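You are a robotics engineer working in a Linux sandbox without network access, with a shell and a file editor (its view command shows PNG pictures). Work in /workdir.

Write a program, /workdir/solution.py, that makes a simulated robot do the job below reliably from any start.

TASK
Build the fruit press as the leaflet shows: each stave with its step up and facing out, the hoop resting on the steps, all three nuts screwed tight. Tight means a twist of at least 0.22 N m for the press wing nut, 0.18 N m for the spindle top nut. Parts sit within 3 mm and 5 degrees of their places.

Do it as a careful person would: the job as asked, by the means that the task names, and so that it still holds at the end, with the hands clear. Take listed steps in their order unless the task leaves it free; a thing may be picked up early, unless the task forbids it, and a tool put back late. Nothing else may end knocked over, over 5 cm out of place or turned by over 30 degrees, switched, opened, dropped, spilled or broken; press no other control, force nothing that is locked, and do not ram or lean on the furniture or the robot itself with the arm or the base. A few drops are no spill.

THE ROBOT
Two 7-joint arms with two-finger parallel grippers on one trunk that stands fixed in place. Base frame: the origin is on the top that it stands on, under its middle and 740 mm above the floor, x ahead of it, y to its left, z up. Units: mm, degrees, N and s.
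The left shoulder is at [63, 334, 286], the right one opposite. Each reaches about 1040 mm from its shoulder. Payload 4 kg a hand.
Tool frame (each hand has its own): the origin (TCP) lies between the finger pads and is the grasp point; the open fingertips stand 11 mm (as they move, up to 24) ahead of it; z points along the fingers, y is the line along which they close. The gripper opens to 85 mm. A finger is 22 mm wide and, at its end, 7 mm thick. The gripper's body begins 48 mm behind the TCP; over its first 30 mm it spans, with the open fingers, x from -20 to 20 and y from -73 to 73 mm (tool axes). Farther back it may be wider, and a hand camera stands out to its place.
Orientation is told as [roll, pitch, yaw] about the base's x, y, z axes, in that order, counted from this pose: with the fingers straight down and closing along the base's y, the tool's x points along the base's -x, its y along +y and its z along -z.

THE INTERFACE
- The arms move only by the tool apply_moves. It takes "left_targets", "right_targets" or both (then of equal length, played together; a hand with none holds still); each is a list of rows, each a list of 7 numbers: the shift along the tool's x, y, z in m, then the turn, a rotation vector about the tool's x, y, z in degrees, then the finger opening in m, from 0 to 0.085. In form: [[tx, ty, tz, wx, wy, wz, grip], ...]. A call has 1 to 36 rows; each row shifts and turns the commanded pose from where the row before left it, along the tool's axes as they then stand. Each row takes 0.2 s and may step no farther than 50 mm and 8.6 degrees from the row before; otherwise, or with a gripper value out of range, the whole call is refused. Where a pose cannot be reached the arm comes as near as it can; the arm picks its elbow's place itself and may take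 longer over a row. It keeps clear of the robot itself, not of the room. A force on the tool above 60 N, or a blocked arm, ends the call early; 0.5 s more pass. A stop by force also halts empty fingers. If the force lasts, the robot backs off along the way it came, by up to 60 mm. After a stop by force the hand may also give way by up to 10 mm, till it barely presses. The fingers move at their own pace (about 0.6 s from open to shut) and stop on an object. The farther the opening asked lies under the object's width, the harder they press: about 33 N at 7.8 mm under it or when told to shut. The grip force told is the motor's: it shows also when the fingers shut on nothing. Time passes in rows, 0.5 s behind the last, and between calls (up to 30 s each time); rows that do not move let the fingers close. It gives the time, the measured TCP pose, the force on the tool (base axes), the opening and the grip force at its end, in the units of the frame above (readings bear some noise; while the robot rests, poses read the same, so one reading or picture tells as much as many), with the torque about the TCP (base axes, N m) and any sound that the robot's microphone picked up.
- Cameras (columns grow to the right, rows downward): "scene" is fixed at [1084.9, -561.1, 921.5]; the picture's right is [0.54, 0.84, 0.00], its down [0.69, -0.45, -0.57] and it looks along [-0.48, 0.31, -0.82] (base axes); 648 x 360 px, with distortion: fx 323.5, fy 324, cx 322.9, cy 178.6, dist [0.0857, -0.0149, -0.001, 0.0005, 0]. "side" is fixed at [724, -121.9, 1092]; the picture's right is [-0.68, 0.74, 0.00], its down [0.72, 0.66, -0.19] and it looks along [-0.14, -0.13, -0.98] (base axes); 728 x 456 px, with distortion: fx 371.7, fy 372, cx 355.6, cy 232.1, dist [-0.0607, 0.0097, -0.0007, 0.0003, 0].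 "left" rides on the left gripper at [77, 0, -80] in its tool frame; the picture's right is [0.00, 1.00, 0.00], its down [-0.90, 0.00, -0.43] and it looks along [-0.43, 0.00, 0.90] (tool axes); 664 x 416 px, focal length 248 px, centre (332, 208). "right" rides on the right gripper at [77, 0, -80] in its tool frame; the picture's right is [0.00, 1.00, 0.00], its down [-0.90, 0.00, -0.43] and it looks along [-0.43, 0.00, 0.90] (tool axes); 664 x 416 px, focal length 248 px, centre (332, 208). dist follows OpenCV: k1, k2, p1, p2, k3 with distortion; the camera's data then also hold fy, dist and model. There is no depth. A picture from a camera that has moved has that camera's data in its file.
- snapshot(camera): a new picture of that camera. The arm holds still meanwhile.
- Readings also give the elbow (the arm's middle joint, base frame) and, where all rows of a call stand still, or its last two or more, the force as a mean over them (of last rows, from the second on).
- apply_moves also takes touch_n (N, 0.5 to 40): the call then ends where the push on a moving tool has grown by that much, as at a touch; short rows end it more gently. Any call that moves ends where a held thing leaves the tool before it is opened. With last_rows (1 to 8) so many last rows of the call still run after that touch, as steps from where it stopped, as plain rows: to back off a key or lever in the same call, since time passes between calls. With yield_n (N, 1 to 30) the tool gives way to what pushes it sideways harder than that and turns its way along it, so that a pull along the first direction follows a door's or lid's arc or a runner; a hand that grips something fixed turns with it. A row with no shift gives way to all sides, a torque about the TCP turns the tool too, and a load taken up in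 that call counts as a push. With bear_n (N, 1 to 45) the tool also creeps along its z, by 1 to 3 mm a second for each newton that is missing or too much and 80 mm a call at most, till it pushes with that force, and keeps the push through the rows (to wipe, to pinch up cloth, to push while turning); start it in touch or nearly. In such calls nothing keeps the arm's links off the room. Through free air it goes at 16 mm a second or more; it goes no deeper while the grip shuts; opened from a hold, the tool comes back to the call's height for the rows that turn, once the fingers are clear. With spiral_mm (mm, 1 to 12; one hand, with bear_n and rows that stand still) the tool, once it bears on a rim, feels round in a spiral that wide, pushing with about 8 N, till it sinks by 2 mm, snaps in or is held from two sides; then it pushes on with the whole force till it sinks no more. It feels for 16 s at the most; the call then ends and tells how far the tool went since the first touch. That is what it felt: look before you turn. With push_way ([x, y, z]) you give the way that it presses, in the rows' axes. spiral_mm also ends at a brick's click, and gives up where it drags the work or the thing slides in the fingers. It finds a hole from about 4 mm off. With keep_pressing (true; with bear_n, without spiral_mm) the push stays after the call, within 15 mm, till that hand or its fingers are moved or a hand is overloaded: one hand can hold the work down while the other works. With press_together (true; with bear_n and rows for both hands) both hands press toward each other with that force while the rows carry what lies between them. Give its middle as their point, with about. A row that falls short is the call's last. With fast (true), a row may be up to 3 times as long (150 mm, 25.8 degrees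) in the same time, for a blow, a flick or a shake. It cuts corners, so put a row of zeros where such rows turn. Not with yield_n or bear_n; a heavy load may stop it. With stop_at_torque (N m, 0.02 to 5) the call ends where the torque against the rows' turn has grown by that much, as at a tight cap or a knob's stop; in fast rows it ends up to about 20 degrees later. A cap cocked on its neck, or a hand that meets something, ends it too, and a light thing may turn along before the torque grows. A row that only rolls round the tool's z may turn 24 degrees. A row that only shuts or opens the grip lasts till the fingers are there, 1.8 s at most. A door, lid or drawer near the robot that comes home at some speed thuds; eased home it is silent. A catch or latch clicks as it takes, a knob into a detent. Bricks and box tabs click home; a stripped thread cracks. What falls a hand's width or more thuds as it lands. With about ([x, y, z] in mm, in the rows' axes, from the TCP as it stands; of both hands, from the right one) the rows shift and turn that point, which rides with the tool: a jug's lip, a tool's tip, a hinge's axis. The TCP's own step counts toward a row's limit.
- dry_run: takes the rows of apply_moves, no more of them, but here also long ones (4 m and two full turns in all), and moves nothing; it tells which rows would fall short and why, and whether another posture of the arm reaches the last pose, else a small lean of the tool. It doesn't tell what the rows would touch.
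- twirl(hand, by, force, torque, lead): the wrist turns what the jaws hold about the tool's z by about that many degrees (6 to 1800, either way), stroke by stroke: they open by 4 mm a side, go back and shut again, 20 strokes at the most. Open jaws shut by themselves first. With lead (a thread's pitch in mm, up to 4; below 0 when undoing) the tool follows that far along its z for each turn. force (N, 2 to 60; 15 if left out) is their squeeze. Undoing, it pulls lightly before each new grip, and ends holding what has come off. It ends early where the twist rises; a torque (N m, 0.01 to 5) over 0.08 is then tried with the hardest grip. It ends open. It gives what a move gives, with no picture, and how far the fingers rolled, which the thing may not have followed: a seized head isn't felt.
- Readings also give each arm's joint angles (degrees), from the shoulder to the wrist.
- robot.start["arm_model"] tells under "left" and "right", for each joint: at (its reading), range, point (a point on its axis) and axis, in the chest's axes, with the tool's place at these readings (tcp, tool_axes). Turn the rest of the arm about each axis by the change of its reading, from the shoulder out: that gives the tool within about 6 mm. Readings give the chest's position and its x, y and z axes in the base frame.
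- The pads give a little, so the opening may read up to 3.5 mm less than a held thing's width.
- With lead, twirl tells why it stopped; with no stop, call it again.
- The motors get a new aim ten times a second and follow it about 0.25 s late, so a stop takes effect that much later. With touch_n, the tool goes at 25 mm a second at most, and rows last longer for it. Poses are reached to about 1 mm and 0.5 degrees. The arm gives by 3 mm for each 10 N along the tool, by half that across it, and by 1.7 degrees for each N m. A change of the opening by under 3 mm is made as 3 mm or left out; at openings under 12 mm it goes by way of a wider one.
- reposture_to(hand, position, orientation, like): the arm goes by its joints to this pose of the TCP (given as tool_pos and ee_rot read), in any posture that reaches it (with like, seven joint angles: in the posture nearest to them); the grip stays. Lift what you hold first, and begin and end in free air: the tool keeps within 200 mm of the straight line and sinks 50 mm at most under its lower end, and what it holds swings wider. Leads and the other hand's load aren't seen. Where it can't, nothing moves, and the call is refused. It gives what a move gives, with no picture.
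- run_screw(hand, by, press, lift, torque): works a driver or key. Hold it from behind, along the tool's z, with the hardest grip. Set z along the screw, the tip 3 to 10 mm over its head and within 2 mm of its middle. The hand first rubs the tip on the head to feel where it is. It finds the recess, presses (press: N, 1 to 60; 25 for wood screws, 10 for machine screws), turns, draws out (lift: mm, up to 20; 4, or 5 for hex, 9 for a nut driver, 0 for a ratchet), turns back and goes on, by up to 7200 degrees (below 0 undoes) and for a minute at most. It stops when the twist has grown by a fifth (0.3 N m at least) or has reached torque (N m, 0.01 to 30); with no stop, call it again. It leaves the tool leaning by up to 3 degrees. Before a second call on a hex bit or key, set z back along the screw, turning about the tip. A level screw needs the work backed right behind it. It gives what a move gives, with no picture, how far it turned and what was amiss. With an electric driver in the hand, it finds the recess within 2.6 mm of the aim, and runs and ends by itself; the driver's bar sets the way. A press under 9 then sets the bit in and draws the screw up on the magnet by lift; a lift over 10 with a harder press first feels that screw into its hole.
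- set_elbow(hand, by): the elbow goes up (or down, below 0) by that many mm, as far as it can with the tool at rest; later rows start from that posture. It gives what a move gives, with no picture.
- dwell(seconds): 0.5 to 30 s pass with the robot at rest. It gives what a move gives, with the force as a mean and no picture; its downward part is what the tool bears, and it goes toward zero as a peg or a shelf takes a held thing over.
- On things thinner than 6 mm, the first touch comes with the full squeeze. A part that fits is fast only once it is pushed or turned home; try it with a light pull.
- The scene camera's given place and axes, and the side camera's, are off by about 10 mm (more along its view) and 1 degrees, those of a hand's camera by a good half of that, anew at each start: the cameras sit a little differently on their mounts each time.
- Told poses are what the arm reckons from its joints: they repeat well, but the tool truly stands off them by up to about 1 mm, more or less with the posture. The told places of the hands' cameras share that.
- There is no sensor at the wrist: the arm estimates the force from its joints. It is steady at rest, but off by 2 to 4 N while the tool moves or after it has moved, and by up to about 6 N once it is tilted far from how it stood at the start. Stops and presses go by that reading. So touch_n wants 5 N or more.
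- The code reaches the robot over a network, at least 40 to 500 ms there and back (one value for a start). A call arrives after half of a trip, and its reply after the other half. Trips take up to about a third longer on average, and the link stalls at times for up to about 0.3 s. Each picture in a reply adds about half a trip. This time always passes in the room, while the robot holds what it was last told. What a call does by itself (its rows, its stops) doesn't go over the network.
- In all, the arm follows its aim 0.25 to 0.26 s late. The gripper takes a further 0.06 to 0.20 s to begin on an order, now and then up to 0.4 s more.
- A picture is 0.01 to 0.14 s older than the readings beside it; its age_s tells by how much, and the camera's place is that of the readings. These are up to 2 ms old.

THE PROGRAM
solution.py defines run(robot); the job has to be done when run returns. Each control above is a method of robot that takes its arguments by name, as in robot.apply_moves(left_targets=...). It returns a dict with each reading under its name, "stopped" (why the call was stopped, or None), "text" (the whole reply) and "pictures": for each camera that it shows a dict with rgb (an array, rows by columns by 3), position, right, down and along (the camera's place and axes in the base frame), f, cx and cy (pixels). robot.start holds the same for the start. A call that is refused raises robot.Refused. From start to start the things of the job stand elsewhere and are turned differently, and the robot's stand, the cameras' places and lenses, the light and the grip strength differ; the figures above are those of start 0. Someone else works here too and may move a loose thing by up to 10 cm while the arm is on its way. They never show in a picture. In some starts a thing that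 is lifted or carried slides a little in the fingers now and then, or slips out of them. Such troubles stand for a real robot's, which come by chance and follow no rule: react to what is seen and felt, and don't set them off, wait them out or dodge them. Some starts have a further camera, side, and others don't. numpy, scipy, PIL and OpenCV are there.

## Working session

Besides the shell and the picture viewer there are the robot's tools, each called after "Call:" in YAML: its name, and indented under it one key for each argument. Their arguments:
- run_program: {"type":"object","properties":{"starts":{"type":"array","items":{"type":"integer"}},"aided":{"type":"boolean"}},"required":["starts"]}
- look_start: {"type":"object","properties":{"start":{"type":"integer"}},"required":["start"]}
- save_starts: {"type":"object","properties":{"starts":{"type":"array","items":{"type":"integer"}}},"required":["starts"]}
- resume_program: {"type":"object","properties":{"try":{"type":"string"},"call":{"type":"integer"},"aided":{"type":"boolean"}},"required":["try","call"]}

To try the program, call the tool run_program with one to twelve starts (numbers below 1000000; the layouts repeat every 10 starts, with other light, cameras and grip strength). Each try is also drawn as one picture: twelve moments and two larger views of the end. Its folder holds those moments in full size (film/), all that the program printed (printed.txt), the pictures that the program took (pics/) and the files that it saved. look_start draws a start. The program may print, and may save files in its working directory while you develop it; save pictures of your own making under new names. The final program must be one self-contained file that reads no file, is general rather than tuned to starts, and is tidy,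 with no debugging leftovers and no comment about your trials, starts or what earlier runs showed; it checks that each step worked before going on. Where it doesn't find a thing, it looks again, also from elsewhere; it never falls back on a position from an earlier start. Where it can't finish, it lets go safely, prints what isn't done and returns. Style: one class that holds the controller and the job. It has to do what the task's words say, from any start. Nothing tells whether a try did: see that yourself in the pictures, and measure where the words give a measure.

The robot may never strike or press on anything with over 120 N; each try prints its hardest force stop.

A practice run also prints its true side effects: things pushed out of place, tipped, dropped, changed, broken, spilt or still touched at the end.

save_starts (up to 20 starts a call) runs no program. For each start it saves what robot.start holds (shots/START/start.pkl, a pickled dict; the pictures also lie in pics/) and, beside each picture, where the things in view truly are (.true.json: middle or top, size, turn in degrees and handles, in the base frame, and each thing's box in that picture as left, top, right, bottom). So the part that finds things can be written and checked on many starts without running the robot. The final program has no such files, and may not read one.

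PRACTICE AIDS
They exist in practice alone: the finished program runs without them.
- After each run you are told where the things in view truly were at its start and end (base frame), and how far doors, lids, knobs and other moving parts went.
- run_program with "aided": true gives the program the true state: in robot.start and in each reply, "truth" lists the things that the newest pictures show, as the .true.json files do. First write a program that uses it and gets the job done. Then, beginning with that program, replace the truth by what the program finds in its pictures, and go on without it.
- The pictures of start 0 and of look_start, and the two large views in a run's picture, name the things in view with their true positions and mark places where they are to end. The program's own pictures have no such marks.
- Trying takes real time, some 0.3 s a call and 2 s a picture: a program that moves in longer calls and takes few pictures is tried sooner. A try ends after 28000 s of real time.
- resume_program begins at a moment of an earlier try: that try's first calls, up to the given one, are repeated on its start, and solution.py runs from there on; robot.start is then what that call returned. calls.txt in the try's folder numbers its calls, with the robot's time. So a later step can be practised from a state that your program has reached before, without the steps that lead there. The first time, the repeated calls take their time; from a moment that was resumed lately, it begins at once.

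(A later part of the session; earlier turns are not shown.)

```bash
cd /workdir && ls -la . src exp runs && cat mk.sh && cat harness.py && cat fake.py
```

```text
.:
total 164
drwxr-xr-x 10 agent agent  4096 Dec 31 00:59 .
drwxr-xr-x 22 root  root   4096 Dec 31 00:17 ..
drwxr-xr-x  2 agent agent  4096 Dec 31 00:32 __pycache__
-rw-r--r--  1 agent agent  2207 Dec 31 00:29 ba.py
-rw-r--r--  1 agent agent  3226 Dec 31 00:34 base.py
-rw-r--r--  1 agent agent  3867 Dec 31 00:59 dev.py
drwxr-xr-x  2 agent agent  4096 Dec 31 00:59 exp
-rw-r--r--  1 agent agent  2619 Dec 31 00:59 fake.py
-rw-r--r--  1 agent agent  4790 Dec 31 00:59 harness.py
-rw-r--r--  1 agent agent  1278 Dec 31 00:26 kin.py
-rwxr-xr-x  1 agent agent   241 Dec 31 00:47 mk.sh
drwxr-xr-x  2 agent agent  4096 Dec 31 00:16 pics
drwxr-xr-x  8 agent agent  4096 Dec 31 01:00 runs
drwxr-xr-x 22 agent agent  4096 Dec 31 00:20 shots
-rw-r--r--  1 agent agent 55753 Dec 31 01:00 solution.py
drwxr-xr-x  2 agent agent  4096 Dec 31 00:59 src
drwxr-xr-x  3 agent agent  4096 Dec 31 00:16 start0
-rw-r--r--  1 agent agent   175 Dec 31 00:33 t1.py
-rw-r--r--  1 agent agent   915 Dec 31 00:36 t2.py
-rw-r--r--  1 agent agent  1123 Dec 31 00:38 t3.py
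-rw-r--r--  1 agent agent   264 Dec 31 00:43 t4.py
-rw-r--r--  1 agent agent   910 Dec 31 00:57 t5.py
-rw-r--r--  1 agent agent   810 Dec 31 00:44 t6.py
-rw-r--r--  1 agent agent   883 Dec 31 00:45 t7.py
-rw-r--r--  1 agent agent  2912 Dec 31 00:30 util.py
drwxr-xr-x  2 agent agent  4096 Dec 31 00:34 v

exp:
total 24
drwxr-xr-x  2 agent agent 4096 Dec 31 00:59 .
drwxr-xr-x 10 agent agent 4096 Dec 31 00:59 ..
-rw-r--r--  1 agent agent 4106 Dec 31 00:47 e1.py
-rw-r--r--  1 agent agent 2450 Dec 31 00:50 e2.py
-rw-r--r--  1 agent agent 1856 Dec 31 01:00 e3.py

runs:
total 32
drwxr-xr-x  8 agent agent 4096 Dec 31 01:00 .
drwxr-xr-x 10 agent agent 4096 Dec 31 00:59 ..
drwxr-xr-x  4 agent agent 4096 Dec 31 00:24 002_start0
drwxr-xr-x  4 agent agent 4096 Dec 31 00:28 003_start0
drwxr-xr-x  4 agent agent 4096 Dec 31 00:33 004_start0
drwxr-xr-x  4 agent agent 4096 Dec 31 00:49 005_start0
drwxr-xr-x  4 agent agent 4096 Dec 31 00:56 006_start0
drwxr-xr-x  4 agent agent 4096 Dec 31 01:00 007_start0

src:
total 64
drwxr-xr-x  2 agent agent  4096 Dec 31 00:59 .
drwxr-xr-x 10 agent agent  4096 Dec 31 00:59 ..
-rw-r--r--  1 agent agent 11230 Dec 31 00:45 a_geometry.py
-rw-r--r--  1 agent agent  6328 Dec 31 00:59 b_parts.py
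-rw-r--r--  1 agent agent  7157 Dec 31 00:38 c_vision.py
-rw-r--r--  1 agent agent  7162 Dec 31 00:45 d_arm.py
-rw-r--r--  1 agent agent  2865 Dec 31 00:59 d_grips.py
-rw-r--r--  1 agent agent 14365 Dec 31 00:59 e_control.py
#!/bin/bash
# mk.sh [experiment.py]  -> solution.py
cd /workdir
if [ -n "$1" ]; then cat src/[a-y]_*.py harness.py "$1" > solution.py; else cat src/*.py > solution.py; fi
python -c "import ast;ast.parse(open('/workdir/solution.py').read())"


# ---------------------------------------------------------------- dev harness
import json, pickle, time, os, sys
np.set_printoptions(precision=1, suppress=True, linewidth=200)
MR=shift(-2.9,3.15,-3.25)@turn([0.04,0.6,0.55]); ML=shift(2.1,-1.43,-1.29)@turn([0.55,-0.64,-0.22])
def show(T): return f'{np.round(T[:3,3],2).tolist()} rpy {np.round(Rotation.from_matrix(T[:3,:3]).as_euler("xyz",degrees=True),2).tolist()}'
class Dev(FruitPress):
    n = 0; nv = 0
    def call(self, control, **k):
        r = super().call(control, **k); self.n += 1
        if control != 'snapshot':
            extra = [l for l in r['text'].split('\n') if l and not l.startswith(('left_', 'right_', 'clock', 'chest')) and 'joints allow' not in l and not l.startswith(('hardest','stops so'))]
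            o = {a: (len(b) if 'targets' in a else b) for a, b in k.items() if a not in ('like','hand')}
            R = self.reading
            print(f"#{self.n} t{r.get('clock')} {control[:5]} {self.hand[0]}", list(o.values())[:1] if len(o)==1 else o, 'at', R('tool_pos'), R('ee_rot'), 'err', self.tool()[:3,3]-self.aim[:3,3], 'F', R('wrist_force'), 'T', R('ft_torque').tolist(), 'gap', R('finger_gap'), R('finger_force'), 'J', R('joint angles').round().astype(int), *(['\n      >>', extra] if extra else []), flush=True)
        else:
            c = k['camera']; P = r['pictures'][c]; name = f'v{self.nv:03d}'; self.nv += 1
            cv2.imwrite(name + '.png', P['rgb'][:, :, ::-1])
            d = {k: (v.tolist() if hasattr(v, 'tolist') else v) for k, v in P.items() if k != 'rgb'}
            d['state'] = {k: v for k, v in self.readings.items() if k.startswith(('left_', 'right_'))}
            d['truth'] = r.get('truth'); d['hand'] = c; d['mount'] = self.mounts.get(c, np.eye(4)).tolist()
            d['things'] = [(t.name, t.pose.tolist()) for t in self.things if t.pose is not None]
            json.dump(d, open(name + '.json', 'w')); self.truth = r.get('truth')
            print(f'#{self.n} snap {name}', flush=True)
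        return r
    def true(self, word):
        return [(t['centre'], t['yaw'], t['tilt']) for t in (self.truth or []) if word in t['name']]
    def add(self, name, s, pose):
        t = Record(name=name, shape=s, pose=pose); self.things.append(t); return t
    def world0(self):
        self.mounts = {'right': MR, 'left': ML}
        rack = shift(265, -225)
        self.base = self.add('base', make_base(), shift(557.5, -175.5) @ turn(Z, 4.7))
        self.rack = self.add('rack', make_rack(), rack)
        self.mat = self.add('mat', make_mat(), shift(845, -235) @ turn(Z, 3))
        self.leaflet = self.add('leaflet', make_leaflet(), shift(811, -37.5) @ turn(Z, 3.7))
        self.ring = self.put(ring_part(), shift(827.2, -163.5, 8) @ turn(Z, 2.9))
        self.staves = [self.put(stave_part(), rack @ s) for s in RACK_SLOTS]
        self.hoop = self.put(hoop_part(), shift(776, -316, 8))
        self.plunger = self.put(plunger_part(), shift(931, -268, 8))
        self.beam = self.put(beam_part(), rack @ RACK_BEAM)
        self.bar = self.put(bar_part(), shift(265, -335, 18))
        self.top_nut = self.put(top_nut_part(), shift(969.5, -357, 8))
    def put(self, part, pose): part.pose = pose; self.things.append(part); return part
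    def note(self, thing, r):
        d = inverse(thing.pose) @ r.pose
        print(f'      fit {thing.name} share {r.share:.2f} n {r.count} moved {np.round((r.pose-thing.pose)[:3,3],2).tolist()} {np.round(rotation_vector(r.pose @ inverse(thing.pose)),2).tolist()} -> {show(r.pose)}')
    def save(self, label, **more):
        pickle.dump(dict(poses=[t.pose for t in self.things], in_hand=[getattr(t,'in_hand',None) for t in self.things], held=[t is self.held for t in self.things], aims=self.aims, openings=self.openings, hand=self.hand, mounts=self.mounts, n=self.n, more=more), open(f'at{self.n}.pkl', 'wb'))
        print(f'==== {label}: call {self.n}, real {time.time()-T0:.0f} s', flush=True)
    def restore(self, run, n):
        import glob
        d = pickle.load(open(glob.glob(f'/workdir/runs/{run:03d}_*/at{n}.pkl')[0], 'rb'))
        for t, p, i, h in zip(self.things, d['poses'], d['in_hand'], d['held']):
            t.pose = p; t.in_hand = i
            if h: self.held = t
        self.aims, self.openings, self.hand, self.mounts, self.n = d['aims'], d['openings'], d['hand'], d['mounts'], d['n']
        if hasattr(self.robot, 'jump'): self.robot.jump(self.aims); self.readings = self.robot.reply()
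        return d['more']
    def camera_at(self, eye, target, yaw):
        cam = frame(eye, np.array(target, float) - eye, heading(yaw + 90))
        return cam @ inverse(CAMERA)
def pose(x, y, z, yaw, az=0, tilt=0):
    return shift(x, y, z) @ turn(heading(az - 90), tilt) @ turn(Z, yaw) @ DOWN
T0=time.time()
"""kinematics-only stand-in for the robot, to catch mistakes before a try"""
import sys, pickle, os, numpy as np
os.makedirs('/tmp/fake',exist_ok=True); os.chdir('/tmp/fake')
sys.path.insert(0,'/workdir'); import solution as S
from scipy.spatial.transform import Rotation
class Fake:
    Refused=ValueError
    def __init__(s,n):
        s.start=pickle.load(open(f'/workdir/shots/{n}/start.pkl','rb')); s.r=dict(s.start)
        s.arm={h:S.make_arm(s.start,h) for h in S.HANDS}; s.q={h:np.array(s.start[h+'_joint angles']) for h in S.HANDS}
        s.T={h:S.arm_chain(s.arm[h],s.q[h][None])[0][0] for h in S.HANDS}; s.t=0
    def reply(s,text=''):
        r=dict(s.r); r['text']=text; r['clock']=round(s.t,1); r['stopped']=None
        for h in S.HANDS:
            T=S.arm_chain(s.arm[h],s.q[h][None])[0][0]; r[h+'_tool_pos']=T[:3,3].tolist(); r[h+'_joint angles']=s.q[h].tolist()
            r[h+'_ee_rot']=Rotation.from_matrix((T@S.DOWN)[:3,:3]).as_euler('xyz',degrees=True).tolist()
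        return r
    def apply_moves(s,**k):
        for h in S.HANDS:
            rows=k.get(h+'_targets',[]); assert len(rows)<=36
            for r in rows:
                assert np.linalg.norm(r[:3])<=.05 and (np.linalg.norm(r[3:6])<=8.6 or (abs(r[5])<=24 and np.abs(r[:5]).max()<1e-6)) and 0<=r[6]<=.085,r
                s.T[h]=s.T[h]@S.shift(*np.array(r[:3])*1000)@S.turn(r[3:6]); s.q[h]=S.follow(s.arm[h],s.q[h][None],s.T[h][None],3)[0]; s.r[h+'_finger_gap']=r[6]*1000 or max(s.r[h+'_finger_gap']-12.5,3)*(s.r[h+'_finger_force']==0) or s.r[h+'_finger_gap']; s.r[h+'_finger_force']=0 if r[6] else 33; s.t+=.2
                if S.leeway(s.arm[h],s.q[h][None])[0]<0: print('   !! leeway',s.q[h])
        s.t+=.7; return s.reply()
    def set_elbow(s,hand,by): s.q[hand]=S.elbow_up(s.arm[hand],s.T[hand][None])[0]; return s.reply()
    def reposture_to(s,hand,position,orientation,like):
        s.T[hand]=S.shift(*position)@S.turn(S.Z,orientation[2])@S.turn(S.Y,orientation[1])@S.turn(S.X,orientation[0])@S.DOWN; s.q[hand]=S.follow(s.arm[hand],np.array([like]),s.T[hand][None],6)[0]; return s.reply()
    def jump(s,aims):
        for h,T in aims.items(): s.T[h]=T; s.q[h]=S.elbow_up(s.arm[h],T[None])[0]
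    def snapshot(s,camera):
        P=dict(s.start['pictures'][camera])
        if camera in S.HANDS:
            C=s.T[camera]@S.CAMERA; P.update(position=C[:3,3],right=C[:3,0],down=C[:3,1],along=C[:3,2],rgb=P['rgb']*0)
        return {'pictures':{camera:P},'text':'','stopped':None}
    def __getattr__(s,n): return lambda **k:s.reply()
if __name__=='__main__': S.run(Fake(int(sys.argv[1]) if len(sys.argv)>1 else 0))
```

```bash
cd /workdir && cat src/a_geometry.py src/b_parts.py
```

```text
"""Builds the fruit press: ring, staves, hoop, plunger, beam, wing nuts, turning bar, top nut.

Units are mm, degrees and N. Poses are 4 x 4 matrices in the robot's base frame.
"""
from itertools import combinations, product
from types import SimpleNamespace as Record

import cv2
import numpy as np
from scipy import ndimage
from scipy.optimize import least_squares
from scipy.spatial import ConvexHull
from scipy.spatial.transform import Rotation

X, Y, Z = np.eye(3)


# ---------------------------------------------------------------- poses

def unit(v):
    v = np.asarray(v, float)
    return v / np.maximum(np.linalg.norm(v, axis=-1, keepdims=True), 1e-12)


def shift(x=0.0, y=0.0, z=0.0):
    T = np.eye(4)
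    T[:3, 3] = x, y, z
    return T


def turn(axis, angle=1.0):
    """Turn by the rotation vector axis * angle."""
    T = np.eye(4)
    T[:3, :3] = cv2.Rodrigues(np.radians(np.asarray(axis, float) * angle))[0]
    return T


def frame(origin, z, x):
    """Pose at origin with this z axis, and its x axis as near to x as can be."""
    T = shift(*origin)
    z = unit(z)
    y = unit(np.cross(z, x))
    T[:3, :3] = np.stack([np.cross(y, z), y, z], axis=1)
    return T


def inverse(T):
    return np.linalg.inv(T)


def place(T, points):
    return np.asarray(points, float) @ T[:3, :3].T + T[:3, 3]


def place_balls(poses, balls):
    """The balls (rows of centre and radius) as they lie at each of these poses."""
    centres = balls[:, :3] @ poses[:, :3, :3].transpose(0, 2, 1) + poses[:, None, :3, 3]
    return np.dstack([centres, np.broadcast_to(balls[:, 3], centres.shape[:2])])


def about(point, T):
    """The turn T, made about a point."""
    return shift(*point) @ T @ shift(*-np.asarray(point, float))


def rotation_vector(R):
    return Rotation.from_matrix(R[:3, :3]).as_rotvec(degrees=True)


def heading(angle):
    return np.array([np.cos(np.radians(angle)), np.sin(np.radians(angle)), 0.0])


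def bearing(v):
    return float(np.degrees(np.arctan2(v[1], v[0])))


def angle_between(a, b):
    return float(np.degrees(np.arccos(np.clip(unit(a) @ unit(b), -1, 1))))


def wrap(angle, period=360.0):
    return (angle + period / 2) % period - period / 2


def distance(a, b):
    return float(np.linalg.norm(np.asarray(a, float) - b))


def level(T):
    """The upright pose with the same origin and heading."""
    return shift(*T[:3, 3]) @ turn(Z, bearing(T[:3, 0]))


def blend(A, B, stride=40.0, swing=8.0, long_way=False):
    """Poses after A up to B: z leans over the short way, while the pose rolls about it."""
    lean = unit(np.cross(A[:3, 2], B[:3, 2])) * angle_between(A[:3, 2], B[:3, 2])
    roll = bearing((turn(lean) @ A)[:3, :3].T @ B[:3, 0])
    if long_way:
        roll -= np.copysign(360, roll)
    count = int(max(distance(A[:3, 3], B[:3, 3]) / stride, np.hypot(np.linalg.norm(lean), roll) / swing)) + 1
    shares = np.arange(1, count + 1)[:, None] / count
    leans, rolls = (Rotation.from_rotvec(shares * v, degrees=True).as_matrix() for v in (lean, roll * Z))
    poses = np.tile(np.eye(4), (count, 1, 1))
    poses[:, :3, :3] = leans @ A[:3, :3] @ rolls
    poses[:, :3, 3] = A[:3, 3] + shares * (B[:3, 3] - A[:3, 3])
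    return poses


def through(start, poses, **steps):
    """The way from start through these poses, in small steps."""
    return np.concatenate([blend(A, B, **steps) for A, B in zip([start, *poses], poses)])


def apart(A, B):
    """Distance and angle between two poses."""
    return distance(A[:3, 3], B[:3, 3]), float(np.linalg.norm(rotation_vector(inverse(A) @ B)))


# ---------------------------------------------------------------- shapes
#
# A shape holds what a camera can see of a thing and what a hand can bump into:
#   edges   rows of point, direction and the normals of the two faces that meet there
#   cones   rows of two axis points and two radii, whose outlines depend on the view
#   solids  convex pieces, each an array of corner points

def shape(edges=(), cones=(), solids=()):
    return Record(edges=np.reshape(edges, (-1, 4, 3)), cones=np.reshape(cones, (-1, 8)),
                  solids=[np.asarray(s, float) for s in solids], hulls=None)


def join(*shapes):
    return shape(np.concatenate([s.edges for s in shapes]), np.concatenate([s.cones for s in shapes]),
                 [solid for s in shapes for solid in s.solids])


def moved(s, T):
    edges = s.edges @ T[:3, :3].T
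    edges[:, 0] += T[:3, 3]
    cones = np.c_[place(T, s.cones[:, :3]), place(T, s.cones[:, 3:6]), s.cones[:, 6:]]
    return shape(edges, cones, [place(T, solid) for solid in s.solids])


def bulk(s):
    """The shape without anything to match in a picture."""
    return shape(solids=s.solids)


def line(a, b, n1, n2, step):
    a, b = np.asarray(a, float), np.asarray(b, float)
    count = max(1, round(distance(a, b) / step))
    return [(a + (b - a) * (i + 0.5) / count, unit(b - a), n1, n2) for i in range(count)]


def rectangle(width, depth, x=0.0, y=0.0):
    return np.array([(-1, -1), (1, -1), (1, 1), (-1, 1)]) * (width / 2, depth / 2) + (x, y)


def circle(radius, count=24, x=0.0, y=0.0):
    angles = np.linspace(0, 2 * np.pi, count, endpoint=False)
    return np.c_[x + radius * np.cos(angles), y + radius * np.sin(angles)]


def rim(outline, z, face=1, hole=False, step=3.0):
    """Edges round an anticlockwise outline on a face that looks up (1) or down (-1)."""
    edges = []
    for a, b in zip(outline, np.roll(outline, -1, axis=0)):
        side = unit([b[1] - a[1], a[0] - b[0], 0])
        edges += line([*a, z], [*b, z], face * Z, face * Z if hole else side, step)
    return shape(edges)


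def prism(outline, z0, z1, step=3.0, foot=True):
    """A convex anticlockwise outline drawn up from z0 to z1."""
    outline = np.asarray(outline, float)
    sides = np.roll(outline, -1, axis=0) - outline
    normals = unit(np.c_[sides[:, 1], -sides[:, 0], np.zeros(len(sides))])
    edges = []
    for corner, n1, n2 in zip(outline, normals, np.roll(normals, 1, axis=0)):
        if n1 @ n2 < 0.85:
            edges += line([*corner, z0], [*corner, z1], n1, n2, step)
    body = shape(edges, solids=[[(*corner, z) for corner in outline for z in (z0, z1)]])
    ends = [(z1, 1), (z0, -1)] if foot else [(z1, 1)]
    return join(body, *[rim(outline, z, face, step=step) for z, face in ends])


def box(width, depth, z0, z1, x=0.0, y=0.0, **options):
    return prism(rectangle(width, depth, x, y), z0, z1, **options)


def rod(r0, r1, z0, z1, ends=(1, -1), step=3.0):
    """A cylinder or cone on the z axis, with rims at the named ends (1 top, -1 foot)."""
    corners = [(*p, z) for r, z in ((r0, z0), (r1, z1)) for p in circle(r, 12 if r0 < 20 else 24)]
    body = shape(cones=[0, 0, z0, 0, 0, z1, r0, r1], solids=[corners])
    rims = [rim(circle(r, max(16, int(6.3 * r / step))), z, face, step=99)
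            for r, z, face in ((r1, z1, 1), (r0, z0, -1)) if face in ends]
    return join(body, *rims)


def tube(inner, outer, z0, z1, step=3.0):
    count = int(6.3 * outer / step)
    sector = [(*(r * heading(a)[:2]), z) for r in (inner + 0.4, outer) for a in (-7.5, 7.5) for z in (z0, z1)]
    body = shape(cones=[0, 0, z0, 0, 0, z1, outer, outer],
                 solids=[place(turn(Z, a), sector) for a in range(0, 360, 15)])
    return join(body, *[rim(circle(r, count), z, face, hole=r == inner, step=99)
                        for r in (inner, outer) for z, face in ((z1, 1), (z0, -1))])


def hulls(s):
    """Face planes, bounding boxes and bounding spheres of a shape's solids."""
    if s.hulls is None:
        faces = [np.unique(ConvexHull(solid).equations.round(4), axis=0) for solid in s.solids]
        most = max(len(f) for f in faces)
        centres = np.array([solid.mean(axis=0) for solid in s.solids])
        lows, highs = (np.array([end(solid, axis=0) for solid in s.solids]) for end in (np.min, np.max))
        s.hulls = Record(
            planes=np.array([np.vstack([f] + [f[:1]] * (most - len(f))) for f in faces]), centres=centres,
            lows=lows, highs=highs, low=lows.min(axis=0), high=highs.max(axis=0),
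            radii=np.array([np.linalg.norm(solid - c, axis=1).max() for solid, c in zip(s.solids, centres)]))
    return s.hulls


def hidden(s, T, eye, points):
    """Which points the shape at pose T hides from the eye."""
    h, back = hulls(s), inverse(T)
    eye, points = place(back, eye), place(back, points)
    rays = points - eye
    along = np.clip((h.centres - eye) @ rays.T / (rays ** 2).sum(axis=1), 0, 1)
    gaps = np.linalg.norm(eye + along[..., None] * rays - h.centres[:, None], axis=2)
    solid, ray = np.nonzero(gaps < h.radii[:, None])
    planes = h.planes[solid]
    start = planes[..., :3] @ eye + planes[..., 3] + 0.3
    slope = np.einsum("nfk,nk->nf", planes[..., :3], rays[ray])
    slope[slope == 0] = 1e-9
    cut = -start / slope
    enter = np.where(slope < 0, cut, 0).max(axis=1, initial=0)
    leave = np.where(slope > 0, cut, 1).min(axis=1, initial=1)
    result = np.zeros(len(points), bool)
    result[ray[enter < leave]] = True
    return result


def gaps_to(s, T, balls, enough):
    """For each set of balls (rows of centre and radius), its distance to the shape at pose T."""
    h = hulls(s)
    result = np.full(len(balls), float(enough))
    centres = place(inverse(T), balls[..., :3])
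    outside = np.maximum(h.low - centres, centres - h.high).max(axis=-1)
    which, ball = np.nonzero(outside - balls[..., 3] < enough)
    centres, radii = centres[which, ball], balls[which, ball, 3]
    for planes, low, high in zip(h.planes, h.lows, h.highs):
        rough = np.linalg.norm(np.maximum(np.maximum(low - centres, centres - high), 0), axis=1)
        near = rough - radii < enough
        if near.any():
            depth = (centres[near] @ planes[:, :3].T + planes[:, 3]).max(axis=1)
            np.minimum.at(result, which[near], np.where(depth > 0, np.maximum(depth, rough[near]), depth) - radii[near])
    return result


def visible_edges(s, T, eye, others=()):
    """Points and directions, in the shape's frame, of the edges and outlines that the eye sees."""
    local = place(inverse(T), eye)
    facing = (np.einsum("nfk,nk->nf", s.edges[:, 2:], unit(local - s.edges[:, 0])) > 0.03).any(axis=1)
    points, ways = [s.edges[facing, 0]], [s.edges[facing, 1]]
    for cone in s.cones:
        a, b, ra, rb = cone[:3], cone[3:6], cone[6], cone[7]
        axis, length = unit(b - a), distance(a, b)
        height = (local - a) @ axis
        out = local - a - height * axis
        cos = (ra + (rb - ra) * height / length) / max(np.linalg.norm(out), 1e-6)
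        if abs(cos) < 0.97:
            count = max(2, int(length / 2.5))
            for side in (1, -1):
                radial = cos * unit(out) + side * np.sqrt(1 - cos ** 2) * np.cross(axis, unit(out))
                way = b - a + (rb - ra) * radial
                points.append(a + ra * radial + np.outer((np.arange(count) + 0.5) / count, way))
                ways.append(np.tile(unit(way), (count, 1)))
    points, ways = np.concatenate(points), np.concatenate(ways)
    for other, pose in [(s, T), *others]:
        keep = ~hidden(other, pose, eye, place(T, points))
        points, ways = points[keep], ways[keep]
    return points, ways


# ---------------------------------------------------------------- the parts
#
# Each part's frame has z up as it stands in the finished press, with the origin in its foot.
# The base's x runs from post to post and its spout points along -y.

MAT_TOP = 8.0
PAN_FLOOR = 30.0
POST_X, POST_SHOULDER, POST_TOP = 82.0, 167.0, 203.0
RING_HEIGHT, SLOT_RADIUS = 17.0, 50.0
SLOT_ANGLES = tuple(range(18, 360, 36))
STAVE_HEIGHT, STAVE_STEP = 102.0, 88.0
HOOP_RADIUS, HOOP_HEIGHT = 54.5, 26.0
PLUNGER_HEIGHT = 92.0
BEAM_HEIGHT, SQUARE_FOOT, SQUARE_TOP, SPINDLE_TOP = 16.0, 60.5, 71.0, 86.5
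BAR_HEIGHT = 12.0
TOP_NUT_RADIUS, TOP_NUT_HEIGHT = 13.5, 12.9


def slot_pose(angle):
    """A stave's pose in the ring's slot at this angle: its step looks along its own -y."""
    return turn(Z, angle + 90) @ shift(0, -SLOT_RADIUS)


def make_base(a=111.5, b=82.0, power=5.0, wall=5.0, top=37.9, low=22.0, post_x=POST_X, r=7.9, shoulder=POST_SHOULDER,
              stud=3.9, cone=199.0):
    def oval(a, b):
        c = circle(1, 720)
        points = c * (a, b) / (np.abs(c) ** power).sum(axis=1, keepdims=True) ** (1 / power)
        return points[::10]

    pan = join(prism(oval(a, b), low, top, step=5), rim(oval(a - wall, b - wall), top, hole=True, step=5))
    at_spout = (np.abs(pan.edges[:, 0, 0]) < 12) & (pan.edges[:, 0, 1] < 0)
    walls = [[(*p, z) for p in (*oval(a, b)[[i, (i + 3) % 72]], *oval(a - wall, b - wall)[[i, (i + 3) % 72]])
              for z in (0, top)] for i in range(0, 72, 3)]
    floor = [(*p, z) for p in oval(a - wall, b - wall)[::3] for z in (0, PAN_FLOOR)]
    post = join(rod(r, r, PAN_FLOOR, shoulder, ends=(1,)), rod(stud, stud, shoulder, cone, ends=()),
                rod(stud, 2.0, cone, POST_TOP, ends=()))
    return join(shape(pan.edges[~at_spout], solids=walls + [floor]), box(20, 22, low + 2, top - 2, y=-b - 10.5),
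                moved(post, shift(post_x)), moved(post, shift(-post_x)))


def make_ring(inner=40.0, outer=63.0, top=RING_HEIGHT, slot_w=24.0, slot_d=12.0, slot_r=SLOT_RADIUS, ear_w=26.0,
              ear_end=95.3, ear_top=10.0, hole=8.9, hole_x=POST_X):
    slots = [moved(rim(rectangle(slot_w, slot_d, y=-slot_r), top, hole=True), turn(Z, a + 90)) for a in SLOT_ANGLES]
    ear = join(box(ear_end - 58, ear_w, 0, ear_top, x=(ear_end + 58) / 2),
               rim(circle(hole, 20, hole_x), ear_top, hole=True))
    return join(tube(inner, outer, 0, top), ear, moved(ear, turn(Z, 180)), *slots)


def make_stave(w=24.0, d=12.0, step=STAVE_STEP, top=STAVE_HEIGHT, tongue=6.0):
    return join(box(w, d, 1.4, step), bulk(box(w - 2.8, d - 2.8, 0, 1.4)), box(w, tongue, step, top, y=(d - tongue) / 2))


def make_hoop(inner=52.0, outer=55.8, top=HOOP_HEIGHT):
    return tube(inner, outer, 0, top)


def make_plunger(r=39.4, disc=15.6, stem=12.3, neck=89.0, cap=12.35, top=PLUNGER_HEIGHT):
    return join(rod(r, r, 0, disc), rod(stem, stem, disc, neck, ends=()), rod(cap, cap, neck, top))


def make_beam(length=195.5, width=28.0, top=BEAM_HEIGHT, hole=4.5, collar=13.2, collar_top=24.2, r=8.1, foot=-42.5,
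              flange=9.5, flange_foot=55.3, square=10.0, stud=3.1, cone=82.5):
    holes = [rim(circle(hole, 16, x), top, hole=True) for x in (POST_X, -POST_X)]
    return join(box(length, width, 0, top), *holes, rod(r, r, foot, 0, ends=(-1,)), rod(collar, collar, top, collar_top),
                rod(r, r, collar_top, flange_foot, ends=()), rod(flange, flange, flange_foot, SQUARE_FOOT, step=2),
                box(square, square, SQUARE_FOOT, SQUARE_TOP, step=2), rod(stud, stud, SQUARE_TOP, cone, ends=()),
                rod(stud, 1.5, cone, SPINDLE_TOP, ends=()))


def make_bar(hub=27.0, top=BAR_HEIGHT, hole=11.2, r=3.0, grip=5.85, neck=39.0, end=65.0):
    arm = join(rod(r, r, hub / 2, neck, ends=()), rod(grip, grip, neck, end - 3, ends=(-1,)),
               rod(grip, grip - 2.5, end - 3, end, ends=(1,)))
    holes = [rim(rectangle(hole, hole), z, face, hole=True, step=2) for z, face in ((top, 1), (0, -1))]
    return join(box(hub, hub, 0, top, step=2), *holes,
                *[moved(arm, shift(z=top / 2) @ turn(Y, a)) for a in (90, -90)])


def make_wing_nut(r=9.0, top=11.0, hole=3.8, thick=4.0, r1=12.5, z1=3.7, r2=21.0, z2=14.0, r3=19.5, z3=20.5, r4=13.0,
                  z4=21.0, z0=2.0, r5=8.0):
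    outline = [(r5, z0), (r1, z1), (r2, z2), (r3, z3), (r4, z4), (r5, top)]
    wing = moved(prism(outline, -thick / 2, thick / 2, step=1.5), turn(X, 90))
    holes = [rim(circle(hole, 16), z, face, hole=True) for z, face in ((top, 1), (0, -1))]
    return join(rod(r, r, 0, top, step=1.5), *holes, wing, moved(wing, turn(Z, 180)))


def make_top_nut(r=TOP_NUT_RADIUS, top=TOP_NUT_HEIGHT, hole=3.8):
    holes = [rim(circle(hole, 16), z, face, hole=True) for z, face in ((top, 1), (0, -1))]
    return join(rod(r, r, 0, top, step=1.5), *holes)


def make_rack(w=270.0, y0=-145.0, y1=135.0, rail_w=247.0, rail_d=21.5, rail_top=21.0, peg_x=110.0, peg_y=-110.0,
              peg_top=18.0, peg=3.2, block=19.0, rest_x=58.0, rest_w=12.0, rest_d=41.0, rest_top=59.0):
    """The rack's frame lies on the table amid its ten slots; the stave steps look along -y."""
    rails = [box(rail_w, rail_d, MAT_TOP, rail_top, y=y, step=6) for y in (35, -35)]
    pegs = [moved(rod(peg, peg, MAT_TOP, peg_top, ends=(1,)), shift(x, peg_y)) for x in (peg_x, -peg_x)]
    rests = [box(rest_w, rest_d, MAT_TOP, rest_top, x=x, y=107, step=6) for x in (rest_x, -rest_x)]
    return join(box(w, y1 - y0, 0, MAT_TOP, y=(y0 + y1) / 2, step=6), *rails, *pegs, *rests,
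                box(block, block, MAT_TOP, 18, y=-110))


def make_mat(w=270.0, d=270.0):
    return box(w, d, 0, MAT_TOP, step=6)


def make_leaflet(w=442.0, h=306.0, lean=30.0):
    """A board that leans back toward +y on a wedge."""
    board = moved(box(w, 3, 0, h, y=1.5, step=8), turn(X, -lean))
    return join(board, shape(solids=[np.vstack([board.solids[0], board.solids[0] * (1, 1, 0)])]))


def make_robot_stand(arms):
    """The camera mast and the arms' pedestals."""
    pedestals = [moved(rod(50, 50, 0, arm.points[1, 2] + 50), shift(*arm.points[0, :2])) for arm in arms]
    return bulk(join(rod(46, 46, 0, 52), rod(32, 32, 52, 210), rod(22, 22, 210, 1100), *pedestals))


RACK_SLOTS = [shift(x, y, MAT_TOP) for x in range(-104, 105, 52) for y in (-35, 35)]
RACK_BEAM = shift(0, 107, 53.6)
```

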